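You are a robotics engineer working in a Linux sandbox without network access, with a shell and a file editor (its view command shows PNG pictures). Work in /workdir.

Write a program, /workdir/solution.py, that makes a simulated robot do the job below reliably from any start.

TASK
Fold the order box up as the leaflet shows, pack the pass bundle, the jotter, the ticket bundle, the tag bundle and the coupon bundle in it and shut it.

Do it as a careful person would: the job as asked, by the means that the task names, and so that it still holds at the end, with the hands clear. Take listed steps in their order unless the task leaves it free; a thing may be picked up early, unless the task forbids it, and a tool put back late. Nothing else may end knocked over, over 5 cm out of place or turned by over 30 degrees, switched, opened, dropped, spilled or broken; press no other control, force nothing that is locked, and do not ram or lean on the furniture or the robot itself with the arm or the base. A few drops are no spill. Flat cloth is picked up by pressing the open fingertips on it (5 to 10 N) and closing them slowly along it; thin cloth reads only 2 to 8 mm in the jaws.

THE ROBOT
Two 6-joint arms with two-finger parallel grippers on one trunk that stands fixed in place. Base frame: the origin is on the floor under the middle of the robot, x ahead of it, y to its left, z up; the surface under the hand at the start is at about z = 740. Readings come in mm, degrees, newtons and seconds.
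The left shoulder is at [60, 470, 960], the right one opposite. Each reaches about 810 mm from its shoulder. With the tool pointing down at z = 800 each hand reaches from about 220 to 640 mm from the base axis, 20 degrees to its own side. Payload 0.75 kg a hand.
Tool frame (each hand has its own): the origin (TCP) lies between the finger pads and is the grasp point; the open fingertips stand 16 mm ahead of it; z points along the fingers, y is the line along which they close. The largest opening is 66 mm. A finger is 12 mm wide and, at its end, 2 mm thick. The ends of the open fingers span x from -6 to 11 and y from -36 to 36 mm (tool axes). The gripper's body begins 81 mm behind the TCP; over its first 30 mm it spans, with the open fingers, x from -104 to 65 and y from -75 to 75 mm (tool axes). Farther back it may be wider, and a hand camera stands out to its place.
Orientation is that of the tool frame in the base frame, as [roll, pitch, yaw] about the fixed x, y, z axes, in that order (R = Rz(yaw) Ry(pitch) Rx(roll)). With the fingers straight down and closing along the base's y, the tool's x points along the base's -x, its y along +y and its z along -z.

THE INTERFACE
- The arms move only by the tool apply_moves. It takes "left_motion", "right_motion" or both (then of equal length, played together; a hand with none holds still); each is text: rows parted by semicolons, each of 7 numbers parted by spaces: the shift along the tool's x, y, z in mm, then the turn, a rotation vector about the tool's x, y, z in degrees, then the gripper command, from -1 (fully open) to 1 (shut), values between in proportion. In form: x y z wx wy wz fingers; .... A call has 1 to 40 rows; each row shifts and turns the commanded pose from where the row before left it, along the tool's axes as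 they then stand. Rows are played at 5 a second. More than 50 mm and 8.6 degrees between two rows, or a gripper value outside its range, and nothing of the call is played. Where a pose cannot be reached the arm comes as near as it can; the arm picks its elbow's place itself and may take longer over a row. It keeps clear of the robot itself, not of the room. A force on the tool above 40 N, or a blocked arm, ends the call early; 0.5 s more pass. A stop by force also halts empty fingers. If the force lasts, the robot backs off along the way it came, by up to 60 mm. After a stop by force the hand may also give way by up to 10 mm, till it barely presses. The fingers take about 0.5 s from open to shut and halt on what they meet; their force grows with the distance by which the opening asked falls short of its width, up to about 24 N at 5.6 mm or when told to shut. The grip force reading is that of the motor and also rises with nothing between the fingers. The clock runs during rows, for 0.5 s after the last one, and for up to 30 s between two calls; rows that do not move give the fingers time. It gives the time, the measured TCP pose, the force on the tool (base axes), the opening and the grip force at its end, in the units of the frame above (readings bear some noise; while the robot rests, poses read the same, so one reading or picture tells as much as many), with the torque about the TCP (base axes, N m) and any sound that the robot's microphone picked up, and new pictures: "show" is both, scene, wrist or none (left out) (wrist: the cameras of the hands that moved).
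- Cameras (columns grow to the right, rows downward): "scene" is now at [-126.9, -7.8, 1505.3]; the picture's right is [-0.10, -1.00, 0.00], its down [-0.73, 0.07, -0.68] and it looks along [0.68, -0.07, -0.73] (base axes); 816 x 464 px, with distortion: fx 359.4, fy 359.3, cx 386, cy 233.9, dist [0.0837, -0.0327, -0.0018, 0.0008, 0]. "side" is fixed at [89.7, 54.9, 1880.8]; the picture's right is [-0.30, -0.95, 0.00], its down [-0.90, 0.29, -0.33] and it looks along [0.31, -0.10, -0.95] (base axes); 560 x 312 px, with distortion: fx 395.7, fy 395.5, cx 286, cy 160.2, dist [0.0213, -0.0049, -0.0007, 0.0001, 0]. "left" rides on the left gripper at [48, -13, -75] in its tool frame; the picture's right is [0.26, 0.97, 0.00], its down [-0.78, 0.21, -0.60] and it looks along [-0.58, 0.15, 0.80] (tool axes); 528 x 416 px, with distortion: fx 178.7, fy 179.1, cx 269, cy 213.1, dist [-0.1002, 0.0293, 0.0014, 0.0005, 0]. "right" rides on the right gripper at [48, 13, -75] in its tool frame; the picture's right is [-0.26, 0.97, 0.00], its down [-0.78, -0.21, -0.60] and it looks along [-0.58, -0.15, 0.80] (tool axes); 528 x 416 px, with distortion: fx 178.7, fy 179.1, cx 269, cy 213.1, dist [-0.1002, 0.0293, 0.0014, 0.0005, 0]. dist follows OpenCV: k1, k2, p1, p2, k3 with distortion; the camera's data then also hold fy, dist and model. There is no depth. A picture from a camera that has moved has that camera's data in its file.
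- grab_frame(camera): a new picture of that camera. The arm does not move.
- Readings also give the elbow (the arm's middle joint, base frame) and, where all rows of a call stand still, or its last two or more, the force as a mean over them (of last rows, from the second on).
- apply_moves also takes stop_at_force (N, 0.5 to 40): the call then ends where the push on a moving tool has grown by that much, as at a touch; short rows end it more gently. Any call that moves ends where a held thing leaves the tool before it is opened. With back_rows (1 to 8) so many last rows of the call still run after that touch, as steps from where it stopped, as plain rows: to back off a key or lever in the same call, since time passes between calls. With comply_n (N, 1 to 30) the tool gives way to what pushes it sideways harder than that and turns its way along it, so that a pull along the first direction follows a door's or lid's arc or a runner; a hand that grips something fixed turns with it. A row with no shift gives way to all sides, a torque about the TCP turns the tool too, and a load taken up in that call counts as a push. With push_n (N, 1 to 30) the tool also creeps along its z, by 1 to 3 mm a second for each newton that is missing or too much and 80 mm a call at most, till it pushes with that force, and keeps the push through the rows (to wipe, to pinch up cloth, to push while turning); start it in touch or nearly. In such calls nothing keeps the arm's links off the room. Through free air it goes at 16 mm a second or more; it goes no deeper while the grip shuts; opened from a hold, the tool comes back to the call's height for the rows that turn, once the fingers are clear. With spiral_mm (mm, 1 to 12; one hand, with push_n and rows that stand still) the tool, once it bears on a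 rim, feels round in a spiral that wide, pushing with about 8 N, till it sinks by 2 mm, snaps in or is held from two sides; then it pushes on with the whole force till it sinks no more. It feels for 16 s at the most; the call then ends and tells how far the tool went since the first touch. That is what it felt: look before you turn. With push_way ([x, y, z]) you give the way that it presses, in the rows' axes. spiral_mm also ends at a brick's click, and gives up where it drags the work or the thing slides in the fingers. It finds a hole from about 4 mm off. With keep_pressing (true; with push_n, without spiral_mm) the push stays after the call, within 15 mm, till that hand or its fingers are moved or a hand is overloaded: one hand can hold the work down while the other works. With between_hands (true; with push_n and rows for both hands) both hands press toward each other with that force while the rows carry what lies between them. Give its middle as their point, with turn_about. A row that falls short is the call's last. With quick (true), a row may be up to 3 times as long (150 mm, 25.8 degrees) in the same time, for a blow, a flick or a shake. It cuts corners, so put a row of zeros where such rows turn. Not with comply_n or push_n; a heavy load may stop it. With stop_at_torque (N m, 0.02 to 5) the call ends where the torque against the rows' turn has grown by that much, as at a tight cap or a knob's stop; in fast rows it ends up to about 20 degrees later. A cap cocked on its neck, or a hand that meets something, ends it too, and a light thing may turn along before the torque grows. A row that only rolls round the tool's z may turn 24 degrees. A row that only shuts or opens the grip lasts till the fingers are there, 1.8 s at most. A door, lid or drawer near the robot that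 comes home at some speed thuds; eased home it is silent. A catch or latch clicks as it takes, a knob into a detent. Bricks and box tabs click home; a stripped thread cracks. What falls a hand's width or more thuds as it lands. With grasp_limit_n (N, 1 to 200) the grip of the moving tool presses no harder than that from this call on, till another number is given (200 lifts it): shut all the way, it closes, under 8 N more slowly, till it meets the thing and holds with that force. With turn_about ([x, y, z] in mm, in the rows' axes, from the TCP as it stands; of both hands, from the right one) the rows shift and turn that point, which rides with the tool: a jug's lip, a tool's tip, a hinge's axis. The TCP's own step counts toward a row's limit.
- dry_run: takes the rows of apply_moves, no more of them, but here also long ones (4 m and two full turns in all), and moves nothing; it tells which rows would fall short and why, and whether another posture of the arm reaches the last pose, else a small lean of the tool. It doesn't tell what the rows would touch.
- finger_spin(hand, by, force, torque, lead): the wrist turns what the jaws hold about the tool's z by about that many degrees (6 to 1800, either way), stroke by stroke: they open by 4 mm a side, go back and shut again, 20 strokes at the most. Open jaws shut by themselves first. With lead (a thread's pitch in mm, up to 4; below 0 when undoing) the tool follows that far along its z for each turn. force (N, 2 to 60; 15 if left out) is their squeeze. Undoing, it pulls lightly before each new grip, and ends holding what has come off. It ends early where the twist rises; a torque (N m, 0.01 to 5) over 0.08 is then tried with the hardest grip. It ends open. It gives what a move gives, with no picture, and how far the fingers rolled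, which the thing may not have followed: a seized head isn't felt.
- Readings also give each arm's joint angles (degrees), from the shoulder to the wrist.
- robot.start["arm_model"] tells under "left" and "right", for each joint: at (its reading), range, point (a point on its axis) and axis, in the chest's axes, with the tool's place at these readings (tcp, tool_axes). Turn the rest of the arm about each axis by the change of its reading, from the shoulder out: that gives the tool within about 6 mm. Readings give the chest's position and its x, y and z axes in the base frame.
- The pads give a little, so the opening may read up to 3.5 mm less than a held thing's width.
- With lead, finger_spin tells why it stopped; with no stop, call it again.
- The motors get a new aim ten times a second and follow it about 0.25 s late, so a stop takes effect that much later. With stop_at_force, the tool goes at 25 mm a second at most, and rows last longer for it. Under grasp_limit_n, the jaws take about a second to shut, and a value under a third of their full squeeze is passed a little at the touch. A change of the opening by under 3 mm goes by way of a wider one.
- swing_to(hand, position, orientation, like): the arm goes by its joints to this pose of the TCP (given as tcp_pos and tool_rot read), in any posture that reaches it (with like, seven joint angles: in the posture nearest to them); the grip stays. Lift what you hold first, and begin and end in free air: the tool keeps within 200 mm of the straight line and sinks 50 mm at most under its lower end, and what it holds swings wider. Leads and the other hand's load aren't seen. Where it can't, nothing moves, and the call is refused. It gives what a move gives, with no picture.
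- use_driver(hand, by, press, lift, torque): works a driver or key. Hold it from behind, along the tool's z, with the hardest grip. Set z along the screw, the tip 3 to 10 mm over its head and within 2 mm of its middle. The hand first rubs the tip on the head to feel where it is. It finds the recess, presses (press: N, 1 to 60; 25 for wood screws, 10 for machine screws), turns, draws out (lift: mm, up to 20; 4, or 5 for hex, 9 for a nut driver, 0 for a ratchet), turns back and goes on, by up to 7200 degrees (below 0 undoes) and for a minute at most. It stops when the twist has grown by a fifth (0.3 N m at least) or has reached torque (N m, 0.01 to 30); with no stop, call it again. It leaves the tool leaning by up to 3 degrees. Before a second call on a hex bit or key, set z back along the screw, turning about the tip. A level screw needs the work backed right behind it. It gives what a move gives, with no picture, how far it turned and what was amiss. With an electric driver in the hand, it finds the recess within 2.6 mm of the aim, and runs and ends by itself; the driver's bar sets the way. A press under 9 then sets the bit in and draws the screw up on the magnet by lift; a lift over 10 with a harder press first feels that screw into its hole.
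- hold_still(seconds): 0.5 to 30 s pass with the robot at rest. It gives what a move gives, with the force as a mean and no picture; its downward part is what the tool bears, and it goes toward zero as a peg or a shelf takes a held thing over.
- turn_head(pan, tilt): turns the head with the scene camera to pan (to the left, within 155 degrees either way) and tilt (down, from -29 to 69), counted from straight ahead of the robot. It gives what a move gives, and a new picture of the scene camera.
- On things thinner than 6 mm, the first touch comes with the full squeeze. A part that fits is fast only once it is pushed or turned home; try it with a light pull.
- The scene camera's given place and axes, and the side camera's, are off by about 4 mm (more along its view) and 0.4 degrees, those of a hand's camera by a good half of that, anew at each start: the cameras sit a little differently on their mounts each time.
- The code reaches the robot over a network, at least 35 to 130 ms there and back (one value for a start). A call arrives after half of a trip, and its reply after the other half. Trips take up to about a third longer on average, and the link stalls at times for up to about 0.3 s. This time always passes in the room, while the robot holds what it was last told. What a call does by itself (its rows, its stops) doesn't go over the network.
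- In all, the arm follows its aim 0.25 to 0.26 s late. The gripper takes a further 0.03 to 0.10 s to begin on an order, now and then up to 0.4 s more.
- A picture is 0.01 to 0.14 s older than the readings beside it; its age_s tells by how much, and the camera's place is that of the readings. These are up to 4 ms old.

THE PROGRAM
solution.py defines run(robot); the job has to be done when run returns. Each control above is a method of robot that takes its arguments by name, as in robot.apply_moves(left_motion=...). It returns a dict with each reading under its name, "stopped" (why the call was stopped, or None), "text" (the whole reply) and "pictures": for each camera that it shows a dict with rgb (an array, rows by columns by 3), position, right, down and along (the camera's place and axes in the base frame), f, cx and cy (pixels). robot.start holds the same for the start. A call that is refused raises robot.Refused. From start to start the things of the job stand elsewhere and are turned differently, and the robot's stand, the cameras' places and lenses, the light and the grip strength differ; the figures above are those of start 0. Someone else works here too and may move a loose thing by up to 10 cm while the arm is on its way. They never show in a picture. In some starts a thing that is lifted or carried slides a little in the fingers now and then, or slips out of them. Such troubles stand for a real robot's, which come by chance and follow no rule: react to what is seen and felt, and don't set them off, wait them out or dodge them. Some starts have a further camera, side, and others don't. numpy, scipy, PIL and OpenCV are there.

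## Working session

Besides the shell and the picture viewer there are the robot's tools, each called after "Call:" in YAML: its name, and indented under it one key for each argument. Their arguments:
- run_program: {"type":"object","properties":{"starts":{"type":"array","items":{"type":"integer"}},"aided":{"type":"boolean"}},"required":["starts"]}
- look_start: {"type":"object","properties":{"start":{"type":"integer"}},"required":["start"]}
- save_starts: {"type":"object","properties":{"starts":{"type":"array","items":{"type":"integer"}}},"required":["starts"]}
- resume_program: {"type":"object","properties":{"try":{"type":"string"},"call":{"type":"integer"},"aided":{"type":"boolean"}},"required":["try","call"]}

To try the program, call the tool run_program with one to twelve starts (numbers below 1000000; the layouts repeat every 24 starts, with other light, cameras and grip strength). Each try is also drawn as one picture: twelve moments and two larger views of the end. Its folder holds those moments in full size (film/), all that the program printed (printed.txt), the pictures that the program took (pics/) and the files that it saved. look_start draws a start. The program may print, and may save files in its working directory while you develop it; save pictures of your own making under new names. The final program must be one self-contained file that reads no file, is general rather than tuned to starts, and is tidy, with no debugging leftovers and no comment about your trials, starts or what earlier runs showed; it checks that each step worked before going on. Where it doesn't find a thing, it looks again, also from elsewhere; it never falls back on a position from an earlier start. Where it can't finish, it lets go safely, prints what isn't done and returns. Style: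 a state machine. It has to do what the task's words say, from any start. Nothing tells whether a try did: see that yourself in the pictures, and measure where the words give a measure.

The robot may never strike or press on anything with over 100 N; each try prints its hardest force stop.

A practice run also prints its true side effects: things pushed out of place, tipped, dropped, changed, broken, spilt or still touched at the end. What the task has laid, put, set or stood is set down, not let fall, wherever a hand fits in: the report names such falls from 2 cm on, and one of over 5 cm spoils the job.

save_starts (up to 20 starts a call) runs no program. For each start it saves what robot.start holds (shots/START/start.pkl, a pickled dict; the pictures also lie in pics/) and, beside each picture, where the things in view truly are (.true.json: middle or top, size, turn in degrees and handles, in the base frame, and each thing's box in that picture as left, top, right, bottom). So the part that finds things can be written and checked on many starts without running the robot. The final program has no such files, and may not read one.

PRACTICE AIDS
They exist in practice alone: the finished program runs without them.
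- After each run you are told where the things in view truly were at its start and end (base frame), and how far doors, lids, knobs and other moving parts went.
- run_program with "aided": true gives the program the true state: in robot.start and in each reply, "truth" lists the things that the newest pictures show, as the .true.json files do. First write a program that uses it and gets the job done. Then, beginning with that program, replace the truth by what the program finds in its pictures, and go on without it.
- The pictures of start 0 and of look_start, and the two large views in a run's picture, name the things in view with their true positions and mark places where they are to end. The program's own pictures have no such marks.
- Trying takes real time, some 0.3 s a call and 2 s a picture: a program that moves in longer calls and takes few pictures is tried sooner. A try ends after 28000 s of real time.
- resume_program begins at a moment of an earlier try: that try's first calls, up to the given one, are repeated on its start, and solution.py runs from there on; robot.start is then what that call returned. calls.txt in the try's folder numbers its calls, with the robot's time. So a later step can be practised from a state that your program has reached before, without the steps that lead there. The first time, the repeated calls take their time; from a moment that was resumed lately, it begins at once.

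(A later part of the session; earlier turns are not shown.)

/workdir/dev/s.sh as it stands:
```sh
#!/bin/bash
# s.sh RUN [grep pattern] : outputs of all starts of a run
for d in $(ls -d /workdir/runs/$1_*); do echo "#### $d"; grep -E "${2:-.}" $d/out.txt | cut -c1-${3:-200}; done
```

```bash
cd /workdir; ls runs | tail -4; dev/s.sh 047 "MARK|TROUBLE|GIVE|Trace|Error|line" 190
```

```text
047_start10
047_start15
047_start19
047_start3
#### /workdir/runs/047_start10
== MARK cal call 36 t 54.8 (426 63 -24.7)  || (430 64 -25) 
== MARK raise the near side wall call 139 t 226.2 (401 34 -2.1) Sn85 Enf-8 Enb-8 || (406 34 -2) Sn85 Enf-8 Enb-8
== MARK raise the far side wall call 161 t 271.7 (396 36 0.9) Sn85 Sf83 Enf-8 Eff-2 Enb-8 || (400 36 1) Sn85 Sf138 Enf-8 Enb-8 Efb-7
== MARK turn in ear 1 call 184 t 315.6 (397 5 0.6) Sn85 Sf83 Enf80 Eff-2 Enb-8 || (401 5 1) Sn85 Sf138 Enf84 Enb-8
== MARK turn in ear 2 call 197 t 342.7 (397 4 0.3) Sn85 Sf83 Enf78 Eff87 Enb-8 || (401 4 0) Sn85 Sf81 Enf84 Eff84 Enb-8
== MARK turn in ear 3 call 210 t 376.4 (398 3 0.3) Sn85 Sf83 Enf76 Eff87 Enb80 || (402 3 0) Sn85 Sf81 Enf84 Eff84 Enb82
== MARK turn in ear 4 call 223 t 404.4 (398 2 0.1) Sn85 Sf83 Enf75 Eff87 Enb79 Efb84 || (402 3 0) Sn85 Sf82 Enf84 Eff84 Enb82 Efb84
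== MARK crease the front wall's top call 244 t 437.7 (399 2 -0.0) T31 Sn85 Sf84 Enf72 Eff87 Enb77 Efb84 || (403 2 0) T4 I31 Sn85 Enf84 Eff84 Enb82 Efb84
  TROUBLE 249 work stopped in row 17 (left hand): the force on the tool passed its limit at 40 N (the readings are from after the stop); the commanded pose is now the measured one
  TROUBLE 263 clear a finger came down on something beside the coupon bundle
  TROUBLE 277 clear a finger came down on something beside the coupon bundle
  TROUBLE 291 clear a finger came down on something beside the coupon bundle
  TROUBLE 305 clear a finger came down on something beside the coupon bundle
  TROUBLE 319 clear a finger came down on something beside the coupon bundle
  TROUBLE 333 clear a finger came down on something beside the coupon bundle
  TROUBLE 347 clear a finger came down on something beside the coupon bundle
  TROUBLE 361 clear a finger came down on something beside the coupon bundle
GIVE UP
#### /workdir/runs/047_start15
== MARK cal call 36 t 54.6 (461 73 5.2)  || (465 72 5) 
== MARK raise the near side wall call 83 t 149.3 (420 40 3.0) Sn85 Enf-5 Enb-5 || (424 39 3) Sn85 Enf-5 Enb-5
== MARK raise the far side wall call 161 t 316.8 (403 39 4.2) Sn85 Sf83 Enf-5 Eff-2 Enb-5 || (407 39 4) Sn84 Sf138 Enf-5 Enb-5 Efb-6
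== MARK turn in ear 1 call 184 t 358.3 (397 9 1.1) Sn85 Sf83 Enf79 Eff-2 Enb-5 || (401 8 1) Sn84 Sf138 Enf84 Enb-5
== MARK turn in ear 2 call 197 t 385.6 (398 9 0.9) Sn85 Sf83 Enf77 Eff86 Enb-5 || (402 8 1) Sn85 Sf81 Enf84 Eff84 Enb-5
== MARK turn in ear 3 call 210 t 416.5 (399 10 1.1) Sn85 Sf83 Enf74 Eff86 Enb81 || (402 9 1) Sn85 Sf81 Enf84 Eff84 Enb81
== MARK turn in ear 4 call 223 t 444.7 (399 11 1.2) Sn85 Sf83 Enf72 Eff86 Enb80 Efb84 || (402 10 1) Sn85 Sf81 Enf84 Eff84 Enb81 Efb84
== MARK crease the front wall's top call 244 t 478.5 (400 11 0.9) T31 Sn85 Sf83 Enf68 Eff86 Enb76 Efb84 || (403 10 1) T30 Sn85 Enf84 Eff84 Enb81 Efb84
  TROUBLE 249 work stopped in row 17 (left hand): the force on the tool passed its limit at 40 N (the readings are from after the stop); the commanded pose is now the measured one
  TROUBLE 294 clear a finger came down on something beside the ticket bundle
  TROUBLE 308 clear a finger came down on something beside the ticket bundle
  TROUBLE 322 clear a finger came down on something beside the ticket bundle
  TROUBLE 336 clear a finger came down on something beside the ticket bundle
  TROUBLE 350 clear a finger came down on something beside the ticket bundle
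  TROUBLE 364 clear a finger came down on something beside the ticket bundle
  TROUBLE 378 clear a finger came down on something beside the ticket bundle
  TROUBLE 392 clear a finger came down on something beside the ticket bundle
GIVE UP
#### /workdir/runs/047_start19
== MARK cal call 36 t 54.2 (329 -67 14.6)  || (332 -69 15) 
== MARK raise the near side wall call 96 t 163.6 (402 27 4.2) Sn87 Enf-11 Enb-11 || (405 26 5) Sn86 Enf-12 Enb-12
== MARK raise the far side wall call 118 t 209.2 (397 29 6.5) Sn87 Sf84 Enf-11 Enb-11 || (401 28 7) Sn86 Sf140 Enf-12 Enb-12 Efb-11
== MARK turn in ear 1 call 141 t 252.9 (397 7 1.4) Sn87 Sf84 Enf80 Enb-11 || (400 6 2) Sn86 Sf140 Enf83 Enb-12
== MARK turn in ear 2 call 154 t 279.9 (397 6 1.2) Sn87 Sf84 Enf78 Eff84 Enb-11 || (400 5 2) Sn86 Sf82 Enf83 Eff81 Enb-12
== MARK turn in ear 3 call 167 t 313.1 (398 5 1.0) Sn87 Sf84 Enf76 Eff84 Enb81 || (402 4 2) Sn86 Sf82 Enf83 Eff81 Enb81
== MARK turn in ear 4 call 180 t 340.6 (399 4 1.1) Sn87 Sf84 Enf74 Eff84 Enb79 Efb84 || (402 4 2) Sn87 Sf83 Enf83 Eff81 Enb81 Efb85
== MARK crease the front wall's top call 201 t 372.9 (400 4 0.9) T31 Sn87 Sf84 Enf71 Eff84 Enb75 Efb84 || (403 4 1) T30 Sn87 Enf83 Eff81 Enb81 Efb84
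  TROUBLE 206 work stopped in row 18 (left hand): the force on the tool passed its limit at 40 N (the readings are from after the stop); the commanded pose is now the measured one
  TROUBLE 247 slide the left hand has no room
  TROUBLE 255 slide the left hand has no room
  TROUBLE 263 slide the left hand has no room
  TROUBLE 271 slide the left hand has no room
  TROUBLE 279 slide the left hand has no room
GIVE UP
#### /workdir/runs/047_start3
== MARK cal call 36 t 55.6 (463 58 -8.0)  || (467 58 -8) 
== MARK raise the near side wall call 83 t 146.5 (425 40 -0.8) Sn84 Enf-4 Enb-4 || (430 39 -1) Sn84 Enf-5 Enb-5
== MARK raise the far side wall call 105 t 198.1 (422 42 1.0) Sn84 Sf85 Enf-4 Eff-2 Enb-4 || (427 42 1) Sn84 Sf141 Enf-5 Eff-13 Enb-5
== MARK turn in ear 1 call 128 t 240.5 (397 8 0.8) Sn84 Sf85 Enf80 Eff-2 Enb-4 || (402 8 1) Sn84 Sf141 Enf84 Enb-5
== MARK turn in ear 2 call 141 t 268.0 (397 8 0.7) Sn84 Sf85 Enf79 Eff86 Enb-4 || (402 8 1) Sn84 Sf83 Enf84 Eff84 Enb-5
== MARK turn in ear 3 call 154 t 299.4 (397 8 0.7) Sn84 Sf85 Enf77 Eff86 Enb81 || (402 8 1) Sn84 Sf83 Enf84 Eff84 Enb82
== MARK turn in ear 4 call 167 t 328.0 (397 9 1.0) Sn84 Sf85 Enf76 Eff86 Enb78 Efb85 || (402 9 1) Sn84 Sf83 Enf84 Eff84 Enb82 Efb85
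== MARK crease the front wall's top call 188 t 361.9 (397 10 0.6) T35 Sn84 Sf86 Enf73 Eff86 Enb74 Efb85 || (402 10 1) T33 I3 Sn84 Enf84 Eff84 Enb82 Efb85
  TROUBLE 210 work stopped in row 2 (left hand): the force on the tool passed its limit at 40 N (the readings are from after the stop); the commanded pose is now the measured one
  TROUBLE 256 clear the fingers did not close on the ticket bundle
  TROUBLE 270 clear a finger came down on something beside the tag bundle
  TROUBLE 284 clear a finger came down on something beside the tag bundle
  TROUBLE 298 clear a finger came down on something beside the tag bundle
  TROUBLE 312 clear a finger came down on something beside the tag bundle
  TROUBLE 326 clear a finger came down on something beside the tag bundle
  TROUBLE 340 clear a finger came down on something beside the tag bundle
  TROUBLE 354 clear a finger came down on something beside the tag bundle
GIVE UP
```

```bash
cd /workdir; python3 dev/l.py 47:15 245 256 | cut -c1-200; grep -B8 -m1 "TROUBLE" runs/047_start15/out.txt | cut -c1-200; sed -n 245,250p runs/047_start15/calls.txt;  python3 dev/l.py 47:3 189 212 | cut -c1-200; python3 dev/m.py runs/047_start15 247s 242s 243l size=480,378
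```

```text
245 t483 l tip [  1.5 206.2  22. ] err [ 1.5 -0.8  2. ] z [-0.  -0.6 -0.8] F [-0.8  0.8  1.5] gap 0.0 /0 17.1  
245 t483 r tip [  -1.6 -111.4   18.3] err [-1.5 -1.3 -1.4] z [ 0.   0.3 -0.9] F [ 0.8 -0.2  2.4] gap 56.1 /56 0.2  
246 ['scene'] ([403.0, 10.0, 742.0], 1.0, 0) {'inner wall': 1.4, 'near back ear': 81.1, 'far back ear': 84.4, 'wall top': 30.4, 'far front ear': 84.3, 'near front ear': 83.7}
247 t485 l tip [ -0.4 206.4   4.6] err [-0.3 -0.6 -0.5] z [-0.  -0.6 -0.8] F [-3.6  0.9  3.1] gap 0.0 /0 17.2  
247 t485 r tip [  -1.7 -111.9    4.2] err [-1.6 -1.8 -0.5] z [ 0.   0.3 -0.9] F [ 4.1  4.4 19.6] gap 55.9 /56 0.0  
248 t491 l tip [  3.4 103.9  59.2] err [ 3.3 -0.7  1.4] z [ 0.  -0.8 -0.6] F [1.3 1.6 1.5] gap 58.0 /58 0.0  
249 t495 l tip [-0.2 60.  60.7] err [ -0.4 -14.2  38.1] z [ 0.  -0.2 -1. ] F [1.1 0.1 5.2] gap 34.4 /32 0.1 stopped in row 17 (left hand): the force on the tool passed  
250 t497 l tip [ 1.2 59.7 61.1] err [ 1.3 -0.3  0.4] z [ 0.  -0.2 -1. ] F [0.  1.3 2.7] gap 44.2 /44 0.0  
251 t498 l tip [ 0.5 62.  95.3] err [ 0.6  2.  -4.7] z [ 0.  -0.2 -1. ] F [-0.1  0.4 -3.2] gap 44.4 /44 0.2  
252 t500 r tip [ 14.9 -98.7  32.5] err [14.1 10.5 27.6] z [ 0.1  0.4 -0.9] F [ 0.2  0.3 -3.2] gap 65.9 /66 0.0  
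253 t502 r tip [  10.6 -102.6  127.7] err [ 9.8  6.6 27.5] z [ 0.1  0.4 -0.9] F [ 0.4  0.9 -3.9] gap 65.9 /66 0.1  
254 t503 l tip [  0.4  61.4 125.3] err [ 0.6  1.5 -4.7] z [ 0.  -0.2 -1. ] F [ 0.4  0.9 -3.3] gap 44.2 /44 0.1  
255 t504 l tip [ -0.3  61.2 127.1] err [-0.1  1.1 -2.9] z [ 0.  -0.2 -1. ] F [-2.5  1.6 -1.5] gap 44.2 /44 0.0  
256 t507 l tip [-47.8 149.1 169.1] err [ 0.  -0.1 -0.4] z [ 0.2 -0.4 -0.9] F [ 4.1 -3.9 -1.2] gap 65.8 /66 0.1  
256 t507 r tip [ -42.9 -144.6  192.8] err [ 4.7  3.5 23. ] z [ 0.2  0.4 -0.9] F [ 4.7  4.1 -0.8] gap 65.9 /66 0.1  
  choose [20.  17.3 40.4]
  confirm 0.99 [0.6 0.1 0. ]
   PROBE peak 238 || (404 9 1) F9 T64 I11 Sn85 Enf84 Eff84 Enb81 Efb84
  fit [96.9 96.5 96.1] (400 11 0.9) T31 Sn85 Sf83 Enf68 Eff86 Enb76 Efb84 || (403 10 1) T30 Sn85 Enf84 Eff84 Enb81 Efb84
== MARK crease the front wall's top call 244 t 478.5 (400 11 0.9) T31 Sn85 Sf83 Enf68 Eff86 Enb76 Efb84 || (403 10 1) T30 Sn85 Enf84 Eff84 Enb81 Efb84
  choose [20.  15.3 45.3]
  confirm 1.00 [0.9 0.5 0. ]
249 t495 l tip [-0.2 60.  60.7] err [ -0.4 -14.2  38.1] 10.3 F [1.1 0.1 5.2] gap 34.4 0.1 stopped in row 17 (left hand): the force on the tool passed its limit  
  TROUBLE 249 work stopped in row 17 (left hand): the force on the tool passed its limit at 40 N (the readings are from after the stop); the commanded pose is now the measured one
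245 482.9 s apply_moves
246 483.0 s grab_frame
247 485.1 s apply_moves
248 490.9 s apply_moves
249 494.9 s apply_moves
250 496.9 s apply_moves
189 t366 l tip [ -1.4 209.   21. ] err [-1.3  2.   0.9] z [-0.  -0.6 -0.8] F [-2.7  0.8  1.5] gap 0.0 /0 20.0  
189 t366 r tip [   1.1 -111.5   17.9] err [ 1.1 -1.5 -1.8] z [ 0.   0.3 -0.9] F [-1.4 -0.4  1.6] gap 56.0 /56 0.1  
190 ['scene'] ([402.0, 10.0, 742.0], 1.0, 0) {'inner wall': 3.0, 'far back ear': 84.6, 'near back ear': 81.8, 'wall top': 32.6, 'far front ear': 83.7, 'near front ear': 84.1}
191 t368 l tip [ -0.3 208.9   4.9] err [-0.3  1.9 -0.1] z [-0.  -0.6 -0.8] F [-2.7  1.1  1.7] gap 0.0 /0 20.1  
191 t368 r tip [   1.  -111.9    4.9] err [ 1.  -1.8  0.2] z [ 0.   0.3 -0.9] F [ 6.   5.9 20.4] gap 56.0 /56 0.1  
192 t374 l tip [  3.4 106.7  59.3] err [3.3 2.  1.6] z [ 0.  -0.8 -0.6] F [1.4 1.5 2.7] gap 58.0 /58 0.0  
193 t379 l tip [-6.7 75.9 18.1] err [-6.6 -1.1 -4.1] z [-0.  -0.1 -1. ] F [-2.9  2.8  3.7] gap 32.8 /32 0.7  
194 ['right'] ([403.0, 8.0, 741.0], 0.0, 0) {'inner wall': 87.5, 'front wall': 88.0, 'wall top': 60.3, 'far back ear': 84.5, 'near back ear': 81.7}
195 t382 l tip [-6.1 86.7 13.5] err [-5.9 -1.5 -0.6] z [-0.  0. -1.] F [ 0.9 -2.7 -0.1] gap 8.1 /0 25.2  
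196 ['right'] ([403.0, 8.0, 741.0], 0.0, 0) {'inner wall': 113.9, 'wall top': 66.0, 'far back ear': 84.5, 'near back ear': 81.7}
197 t385 l tip [-5.7 86.6 13.2] err [-5.6 -1.4  5.2] z [-0.  0. -1.] F [-2.9  1.9 26.6] gap 8.1 /0 26.2  
198 t388 l tip [-9.2 79.  66.4] err [ -9.1 -10.   -7.6] z [-0. -0. -1.] F [  3.  -10.8 -11.6] gap 31.3 /30 4.7  
199 t389 r tip [   0.7 -110.2   17.4] err [ 0.7 -0.2 -2.3] z [ 0.   0.3 -0.9] F [-0.7  0.3 -3.9] gap 56.0 /56 0.0  
200 t392 l tip [-47.2 150.  169.4] err [ 0.6  0.8 -0.1] z [ 0.2 -0.4 -0.9] F [ 3.2 -4.9 -1. ] gap 66.1 /66 0.0  
200 t392 r tip [ -47.9 -149.1  167.9] err [-0.   0.  -1.6] z [ 0.2  0.4 -0.9] F [ 4.7  3.8 -1.5] gap 65.8 /66 0.1  
201 ['scene'] ([407.0, 12.0, 741.0], 1.0, 0) {'inner wall': 66.0, 'wall top': 35.9, 'near back ear': 81.4, 'near front ear': 85.7, 'front wall': 50.9, 'back wall': 1.2, 'lid': -1.2, 'far front ear': 8
202 ['left'] ([407.0, 12.0, 741.0], 1.0, 0) {'inner wall': 66.0, 'wall top': 35.9, 'near back ear': 81.4, 'near front ear': 85.7, 'front wall': 50.9, 'back wall': 1.2, 'lid': -1.2, 'far front ear': 84
203 ['right'] ([407.0, 12.0, 741.0], 1.0, 0) {'inner wall': 66.0, 'wall top': 35.9, 'near back ear': 81.4, 'near front ear': 85.7, 'front wall': 50.9, 'back wall': 1.2, 'lid': -1.2, 'far front ear': 8
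204 t397 l tip [  1.1 208.4  23. ] err [1.  1.4 3. ] z [ 0.  -0.6 -0.8] F [-2.6  1.1  1.2] gap 0.0 /0 18.9  
204 t397 r tip [  -1.5 -110.8   18.9] err [-1.5 -0.8 -0.8] z [ 0.   0.3 -0.9] F [0.6 1.1 2.4] gap 55.7 /56 0.1  
205 ['scene'] ([407.0, 12.0, 741.0], 1.0, 0) {'back wall': 1.2, 'near back ear': 81.4, 'far back ear': 84.2, 'wall top': 35.9, 'front wall': 50.9, 'inner wall': 66.0, 'lid': -1.2, 'far front ear': 84.
206 t399 l tip [  0.4 208.6   4.6] err [ 0.4  1.6 -0.4] z [ 0.  -0.6 -0.8] F [-2.9  1.4  2.6] gap 0.0 /0 18.9  
206 t399 r tip [  -1.4 -111.3    4.6] err [-1.3 -1.2 -0.1] z [ 0.   0.3 -0.9] F [ 0.9  2.5 19.2] gap 55.4 /56 0.0  
207 t405 l tip [  0.6 104.7  67.3] err [0.6 0.3 9.2] z [-0.  -0.8 -0.6] F [-8.8 13.5 19.9] gap 56.8 /58 0.1  
208 t409 l tip [ 3.8 64.3 54.9] err [  3.2 -11.9  32.8] z [ 0.  -0.1 -1. ] F [-7.9 10.4 36. ] gap 31.9 /32 0.3  
209 ['right'] ([414.0, 9.0, 741.0], -1.0, 0) {'inner wall': 71.3, 'wall top': 49.1, 'front wall': 59.6, 'near back ear': 81.4, 'far back ear': 84.2, 'near front ear': 121.2, 'far front ear': 116.0}
210 t410 l tip [ 4.2 62.5 55.6] err [  3.6 -23.8  41.6] z [ 0.  -0.1 -1. ] F [ 1.  -1.7  1.3] gap 30.2 /0 0.2 stopped in row 2 (left hand): the force on the tool passed i 
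211 t412 l tip [ 4.1 63.3 55.7] err [-0.1  0.7  0.1] z [ 0.  -0.1 -1. ] F [ 2.3 -4.3  3.5] gap 40.0 /40 0.0  
212 t413 l tip [ 3.5 65.6 96.2] err [-0.5  2.9 -3.8] z [ 0.  -0.1 -1. ] F [ 0.3 -0.8 -3.2] gap 40.0 /40 0.0  
no none
```

View /workdir/pics/m.png

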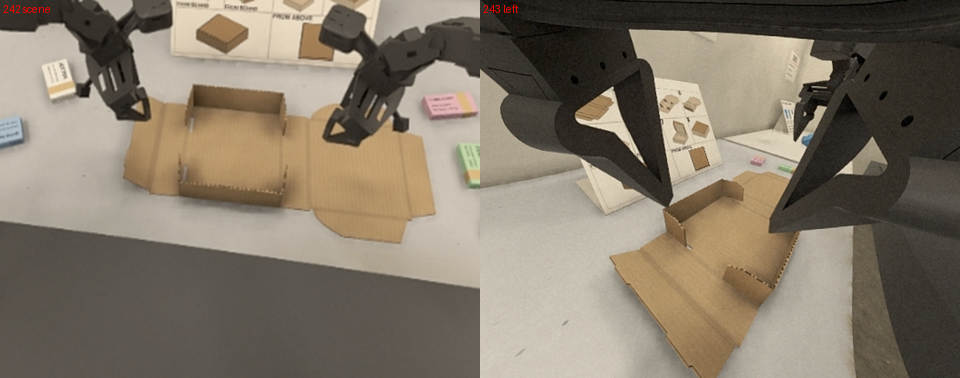

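```bash
cd /workdir; for s in 3 10 15 19; do echo "## $s"; for n in $(grep "PROBE peak" runs/047_start$s/out.txt | grep -E "S[nf]1[0-9][0-9]" | awk '{print $3}'); do python3 dev/l.py 47:$s $((n-1)) $((n-1)) | cut -c1-130; grep "PROBE peak $n" runs/047_start$s/out.txt; done; done; grep -v "see \|transfer\|choose\|touch\|slid\|down" runs/047_start15/out.txt | sed -n 12,75p | cut -c1-150
```

```text
## 3
   PROBE peak 77 || (430 40 -1) Sn142 Enf-17 Enb-17
   PROBE peak 99 || (426 41 1) Sn84 Sf141 Eff-13 Enb-5 Efb-13
## 10
   PROBE peak 133 || (405 35 -2) Sn144 Enf-21 Enb-21
   PROBE peak 155 || (400 36 1) Sn85 Sf138 Eff-7 Enb-8 Efb-7
## 15
   PROBE peak 77 || (424 39 3) Sn144 Enf-17 Enb-18
   PROBE peak 155 || (406 38 4) Sn84 Sf138 Eff-6 Enb-5 Efb-6
## 19
   PROBE peak 90 || (405 26 5) Sn146 Enf-27 Enb-27
   PROBE peak 112 || (401 28 7) Sn86 Sf140 Eff-11 Enb-12 Efb-11
== MARK cal call 36 t 54.6 (461 73 5.2)  || (465 72 5) 
  park coupon bundle [ 430.  -430.     6.2] 9
  confirm 1.00 [0.  0.1 0. ]
  fit [97.2] (419 37 2.3)  || (423 37 2) 
  confirm 0.99 [0. 0. 0.]
  pinch ('side', -1) [-0.   1.2  0. ]
  pinched [3.3 1.4 0. ] 54.7 11.6
  fit [97.] (418 38 2.1) Sn11 || (422 38 2) Sn15
  confirm 0.99 [0.5 0.  0.1]
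   PROBE peak 77 || (424 39 3) Sn144 Enf-17 Enb-18
  fit [95.6 82.4 69.1] (420 40 3.0) Sn85 Enf-5 Enb-5 || (424 39 3) Sn85 Enf-5 Enb-5
== MARK raise the near side wall call 83 t 149.3 (420 40 3.0) Sn85 Enf-5 Enb-5 || (424 39 3) Sn85 Enf-5 Enb-5
  confirm 1.00 [0.2 0.  0. ]
  pinch ('side', 1) [ 0.8 -1.3  0. ]
  pinched [-1.6 -2.2  0. ] 55.0 11.8
  fit [96.4] (419 40 3.6) Sn85 Sf5 Enf-5 Enb-5 || (423 39 4) Sn85 Enf-5 Enb-5
  confirm 1.00 [0.1 0.1 0. ]
   PROBE peak 99 || (420 41 5) Sn85 Sf6 Enf-5 Enb-5
  fit [85.3 95.  94.6] (417 42 5.0) Sn85 Sf7 Enf-5 Enb-5 || (420 41 5) Sn85 Sf6 Enf-5 Enb-5
  confirm 1.00 [0.3 0.  0. ]
  fit [95.7] (412 35 1.1) Sn85 Sf7 Enf-5 Enb-5 || (416 34 1) Sn85 Sf6 Enf-5 Enb-5
  confirm 1.00 [0.3 0.2 0. ]
   PROBE peak 121 || (411 36 3) Sn85 Sf6 Enf-5 Enb-5
  fit [87.8 96.4 96. ] (407 36 3.2) Sn85 Sf6 Enf-5 Enb-5 || (411 36 3) Sn85 Sf6 Enf-5 Enb-5
  confirm 1.00 [0. 0. 0.]
   PROBE peak 133 || (407 38 5) Sn85 Sf6 Enf-5 Enb-5
  fit [86.7 95.9 95.5] (404 39 5.1) Sn85 Sf6 Enf-5 Enb-5 || (408 39 5) Sn85 Sf6 Enf-5 Enb-5
  confirm 1.00 [0.1 0.1 0. ]
  fit [95.9] (409 36 1.3) Sn85 Sf7 Enf-5 Enb-5 || (413 35 1) Sn84 Sf6 Enf-5 Enb-5
  confirm 1.00 [0.3 0.3 0. ]
   PROBE peak 155 || (406 38 4) Sn84 Sf138 Eff-6 Enb-5 Efb-6
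  fit [96.9 86.8 86.7] (403 39 4.2) Sn85 Sf83 Enf-5 Eff-2 Enb-5 || (407 39 4) Sn84 Sf138 Enf-5 Enb-5 Efb-6
== MARK raise the far side wall call 161 t 316.8 (403 39 4.2) Sn85 Sf83 Enf-5 Eff-2 Enb-5 || (407 39 4) Sn84 Sf138 Enf-5 Enb-5 Efb-6
  confirm 1.00 [0.1 0.  0. ]
  fit [97.] (396 8 1.2) Sn85 Sf83 Enf-5 Eff-2 Enb-5 || (400 7 1) Sn84 Sf138 Enf-5 Enb-5 Efb-6
  confirm 0.99 [0.1 0.1 0. ]
  ear ('ear', -1, 1) 2.0
  fit [97.3 96.6 94.5] (397 9 1.1) Sn85 Sf83 Enf79 Eff-2 Enb-5 || (401 8 1) Sn84 Sf138 Enf84 Enb-5
== MARK turn in ear 1 call 184 t 358.3 (397 9 1.1) Sn85 Sf83 Enf79 Eff-2 Enb-5 || (401 8 1) Sn84 Sf138 Enf84 Enb-5
  confirm 1.00 [0.3 0.1 0. ]
  ear ('ear', 1, 1) 2.1
  fit [97.1 96.7 91.6] (398 9 0.9) Sn85 Sf83 Enf77 Eff86 Enb-5 || (402 8 1) Sn85 Sf81 Enf84 Eff84 Enb-5
== MARK turn in ear 2 call 197 t 385.6 (398 9 0.9) Sn85 Sf83 Enf77 Eff86 Enb-5 || (402 8 1) Sn85 Sf81 Enf84 Eff84 Enb-5
  confirm 0.99 [0.2 0.1 0. ]
  ear ('ear', -1, -1) 2.1
  fit [96.6 96.  94.8] (399 10 1.1) Sn85 Sf83 Enf74 Eff86 Enb81 || (402 9 1) Sn85 Sf81 Enf84 Eff84 Enb81
== MARK turn in ear 3 call 210 t 416.5 (399 10 1.1) Sn85 Sf83 Enf74 Eff86 Enb81 || (402 9 1) Sn85 Sf81 Enf84 Eff84 Enb81
  confirm 1.00 [0.2 0.1 0. ]
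  ear ('ear', 1, -1) 2.4
  fit [97.2 96.8 95.2] (399 11 1.2) Sn85 Sf83 Enf72 Eff86 Enb80 Efb84 || (402 10 1) Sn85 Sf81 Enf84 Eff84 Enb81 Efb84
== MARK turn in ear 4 call 223 t 444.7 (399 11 1.2) Sn85 Sf83 Enf72 Eff86 Enb80 Efb84 || (402 10 1) Sn85 Sf81 Enf84 Eff84 Enb81 Efb84
  confirm 1.00 [0.2 0.1 0. ]
  pinch top [-0.4 -0.2  0. ]
  pinched [ 0.  -1.6  0. ] 59.2 8.6
  fit [97.6] (399 11 1.2) T5 Sn85 Sf83 Enf70 Eff86 Enb78 Efb84 || (403 10 1) T6 Sn85 Sf82 Enf84 Eff84 Enb81 Efb84
  confirm 0.99 [0.6 0.1 0. ]
   PROBE peak 238 || (404 9 1) F9 T64 I11 Sn85 Enf84 Eff84 Enb81 Efb84
  fit [96.9 96.5 96.1] (400 11 0.9) T31 Sn85 Sf83 Enf68 Eff86 Enb76 Efb84 || (403 10 1) T30 Sn85 Enf84 Eff84 Enb81 Efb84
== MARK crease the front wall's top call 244 t 478.5 (400 11 0.9) T31 Sn85 Sf83 Enf68 Eff86 Enb76 Efb84 || (403 10 1) T30 Sn85 Enf84 Eff84 Enb81 Efb84
  confirm 1.00 [0.9 0.5 0. ]
249 t495 l tip [-0.2 60.  60.7] err [ -0.4 -14.2  38.1] 10.3 F [1.1 0.1 5.2] gap 34.4 0.1 stopped in row 17 (left hand): the force on the tool passed 
  TROUBLE 249 work stopped in row 17 (left hand): the force on the tool passed its limit at 40 N (the readings are from after the stop); the commanded
  fit [78.3 72.2 44.1] (405 -14 1.2) F53 T81 I90 Sn73 Sf74 Enf47 Eff69 Enb75 Efb84 || (409 -15 1) F54 T31 I3 Sn73 Enf86 Eff85 Enb81 Efb85
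  confirm 0.91 [0.1 0.7 0. ]
```

```bash
cd /workdir && ls && ls src dev && wc -l src/*.py && cat src/a_geom.py src/b_box.py
```

```text
dev
pics
runs
shots
solution.py
src
start0
dev:
b.py
base.py
e1.py
e10.py
e11.py
e12.py
e13.py
e14.py
e15.py
e16.py
e17.py
e18.py
e19.py
e2.py
e20.py
e21.py
e3.py
e4.py
e5.py
e6.py
e7.py
e8.py
e9.py
fit1.py
fit2.pkl
fit2.py
fit3.py
fit4.py
fit5.py
fit6.py
fit7.py
full.py
harness.py
kin.py
l.py
m.py
mosaic.py
o.sh
old_e_steps.py
s.sh
src_old
sub.py
t1.py
t10.py
t11.py
t12.py
t13.py
t2.py
t3.py
t4.py
t5.py
t6.py
t7.py
t8.py
t9.py
u.py
v.py
w.py

src:
a_geom.py
b_box.py
c_vision.py
c_wbundles.py
d_arm.py
e_plan.py
f_steps.py
g_fold.py
g_pack.py
h_lid.py
i_job.py
  104 src/a_geom.py
  100 src/b_box.py
  272 src/c_vision.py
   81 src/c_wbundles.py
  183 src/d_arm.py
  117 src/e_plan.py
  160 src/f_steps.py
  194 src/g_fold.py
  255 src/g_pack.py
   45 src/h_lid.py
  149 src/i_job.py
 1660 total
import re
from collections import Counter, namedtuple
from itertools import product

import cv2
import numpy as np
from scipy.fft import irfft2, next_fast_len, rfft2
from scipy.ndimage import map_coordinates
from scipy.spatial.distance import cdist
from scipy.spatial.transform import Rotation

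# ---------------------------------------------------------------- geometry
# Lengths are in mm, angles in degrees, forces in newtons.

HANDS = ("left", "right")
TABLE = 740.0
RAD = np.pi / 180


def vec(*values):
    return np.array(values, float)


def unit(v):
    return v / (np.linalg.norm(v, axis=-1, keepdims=True) + 1e-12)


def turn(rotvec):
    """Rotation matrix of a rotation vector."""
    return cv2.Rodrigues(np.asarray(rotvec, float) * RAD)[0]


def rotvec(matrix):
    return Rotation.from_matrix(matrix).as_rotvec() / RAD


def rx(angle):
    return turn([angle, 0, 0])


def ry(angle):
    return turn([0, angle, 0])


def rz(angle):
    return turn([0, 0, angle])


def wrap(angle, period=360):
    return (angle + period / 2) % period - period / 2


UP = vec(0, 0, 1)
DOWN = ry(180)

# -------------------------------------------------------------- kinematics

SHOULDER = {"left": vec(60, 470, 960), "right": vec(60, -470, 960)}
UPPER_ARM, FOREARM, HAND, ELBOW_OFFSET = 305.94, 300.0, 199.7, 11.31
FINGER_TIP = 16.0
WIDEST = 66.0


def chain(hand, q):
    """TCP, tool axes, and a point on each joint's axis with its direction."""
    shoulder = SHOULDER[hand]
    waist = rz(q[0])
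    elbow = shoulder + waist @ ry(q[1] + ELBOW_OFFSET)[:, 2] * UPPER_ARM
    fore = waist @ ry(q[1] + q[2])
    wrist = elbow + fore[:, 2] * FOREARM
    rolled = fore @ rz(q[3])
    tool = rolled @ ry(q[4]) @ rz(q[5])
    points = np.array([shoulder, shoulder, elbow, wrist, wrist, wrist])
    axes = np.array([UP, waist[:, 1], waist[:, 1], fore[:, 2], rolled[:, 1], tool[:, 2]])
    return wrist + tool[:, 2] * HAND, tool, points, axes


def joint_angles(hand, position, axes):
    """Inverse kinematics with the elbow up and the wrist not flipped."""
    d = position - axes[:, 2] * HAND - SHOULDER[hand]
    span = min(np.linalg.norm(d), UPPER_ARM + FOREARM - 0.2)
    waist = np.arctan2(d[1], d[0]) / RAD
    lean = np.arctan2(np.hypot(d[0], d[1]), d[2])
    lean -= np.arccos((UPPER_ARM**2 + span**2 - FOREARM**2) / (2 * UPPER_ARM * span))
    bend = np.pi - np.arccos((UPPER_ARM**2 + FOREARM**2 - span**2) / (2 * UPPER_ARM * FOREARM))
    m = (rz(waist) @ ry((lean + bend) / RAD)).T @ axes
    wrist = vec(np.arctan2(m[1, 2], m[0, 2]), np.arccos(np.clip(m[2, 2], -1, 1)),
                np.arctan2(m[2, 1], -m[2, 0])) / RAD
    return np.r_[waist, lean / RAD - ELBOW_OFFSET, bend / RAD + ELBOW_OFFSET, wrist]


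def reach_margin(hand, position, axes):
    """How far (roughly in degrees) a pose lies inside the arm's limits."""
    q = joint_angles(hand, position, axes)
    span = np.linalg.norm(position - axes[:, 2] * HAND - SHOULDER[hand])
    return min((604 - span) / 3, 70 - q[1], q[1] + 104, 178 - q[2], 126 - q[4], q[4] - 5,
               175 - abs(q[3]), 175 - abs(q[5]))


def read_pose(reply, hand):
    axes = Rotation.from_euler("xyz", reply[hand + "_tool_rot"], degrees=True).as_matrix()
    return np.array(reply[hand + "_tcp_pos"], float), axes


# ------------------------------------------------------------ the box model
# Box frame: the origin lies on the table under the middle of the base,
# X points to the far side wall, Y to the front wall, Z up.

CARD = 3.0
SIDE_X, WALL_Y, EAR_Y, WALL_HEIGHT = 96.5, 91.5, 88.0, 51.0
TOP_Y, INNER_Y, INNER_END = 142.5, 149.2, 198.4
LID_Y, WING_X, WING_END, FLAP_Y, FLAP_END = -142.6, 91.8, 135.2, -315.7, -359.0
NEAR, FAR = -1, 1
FRONT, BACK = 1, -1


class Panel:
    """A convex piece of the blank, hinged to its parent."""

    def __init__(self, parent, hinge, outward, outline):
        self.parent = parent
        self.hinge = vec(*hinge, 0)
        self.axis = np.cross(vec(*outward, 0), UP)
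        self.corners = np.array(outline, float)
        self.sides = np.roll(self.corners, -1, 0) - self.corners
        normals = unit(self.sides[:, ::-1] * [1, -1])
        self.normals = normals * np.sign(normals[0] @ (self.corners[0] - self.corners.mean(0)))
        self.limits = (self.normals * self.corners).sum(1)
        spans = [np.linspace(a, b, 2 + int((b - a) / 15)) for a, b in zip(self.corners.min(0), self.corners.max(0))]
        grid = np.stack(np.meshgrid(*spans, [0]), -1).reshape(-1, 3)
        self.grid = grid[self.contains(grid, 4)]

    def contains(self, points, margin=0.0):
        return (points[..., :2] @ self.normals.T < self.limits + margin).all(-1)


def make_panels():
    def both(*half):
        return list(half) + [(-x, y) for x, y in half[::-1]]

    panels = {
        "base": Panel(None, (0, 0), (0, 1), both((SIDE_X, -WALL_Y), (SIDE_X, WALL_Y))),
        "front": Panel("base", (0, WALL_Y), (0, 1), both((97.5, WALL_Y), (97.5, TOP_Y))),
        "top": Panel("front", (0, TOP_Y), (0, 1), both((93.5, TOP_Y), (93.5, INNER_Y))),
        "inner": Panel("top", (0, INNER_Y), (0, 1), both((93.6, INNER_Y), (91.1, INNER_END))),
        "back": Panel("base", (0, -WALL_Y), (0, -1), both((97.5, -WALL_Y), (97.5, LID_Y))),
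        "lid": Panel("back", (0, LID_Y), (0, -1), both((WING_X, LID_Y), (WING_X, FLAP_Y))),
        "flap": Panel("lid", (0, FLAP_Y), (0, -1), both((87.2, FLAP_Y), (76.2, FLAP_END))),
    }
    side = [(SIDE_X, -EAR_Y), (147.6, -EAR_Y), (147.6, EAR_Y), (SIDE_X, EAR_Y)]
    ear = [(99.6, EAR_Y), (145.7, EAR_Y), (145.7, 128.5), (135, 147.6), (99.6, 147.6)]
    wing = [(WING_X, -145), (113.8, -161.2), (127.3, -179.7), (WING_END, -197),
            (WING_END, -293.4), (WING_X, -309.7)]
    for s in (NEAR, FAR):
        panels["side", s] = Panel("base", (s * SIDE_X, 0), (s, 0), [(s * x, y) for x, y in side])
        panels["wing", s] = Panel("lid", (s * WING_X, 0), (s, 0), [(s * x, y) for x, y in wing])
        for e in (FRONT, BACK):
            panels["ear", s, e] = Panel(("side", s), (0, e * EAR_Y), (0, e),
                                        [(s * x, e * y) for x, y in ear])
    return panels


PANELS = make_panels()
NAMES = list(PANELS)


def panel_frames(place, angles):
    """For each panel the axes and origin that carry its flat drawing into the room."""
    frames = {"base": (rz(place[2]), vec(place[0], place[1], TABLE + CARD / 2))}
    for name, angle in zip(NAMES[1:], angles):
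        panel = PANELS[name]
        axes, origin = frames[panel.parent]
        folded = axes @ turn(panel.axis * angle)
        frames[name] = folded, origin + (axes - folded) @ panel.hinge
    return frames


def make_rim():
    """Points along all panels' edges: panel number, place and outward normal."""
    rim = []
    for number, panel in enumerate(PANELS.values()):
        for corner, side, normal in zip(panel.corners, panel.sides, panel.normals):
            length = np.linalg.norm(side)
            for along in np.linspace(3, length - 3, int(length / 6) if length > 12 else 0):
                rim.append([number, *(corner + side * along / length), 0, *normal, 0])
    rim = np.array(rim)
    return rim[:, 0].astype(int), rim[:, 1:4], rim[:, 4:]


RIM_PANEL, RIM_POINT, RIM_NORMAL = make_rim()


def card_depth(frames, eye, rays):
    """Distance along each ray to the nearest panel (inf where it meets none)."""
    depth = np.full(len(rays), np.inf)
    for name, (axes, origin) in frames.items():
        start, way = (eye - origin) @ axes, rays @ axes
        for face in (-CARD / 2, CARD / 2):
            distance = (face - start[2]) / (way[:, 2] + 1e-9)
            hit = (distance > 0) & PANELS[name].contains(start + distance[:, None] * way)
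            depth = np.where(hit, np.minimum(depth, distance), depth)
    return depth
```

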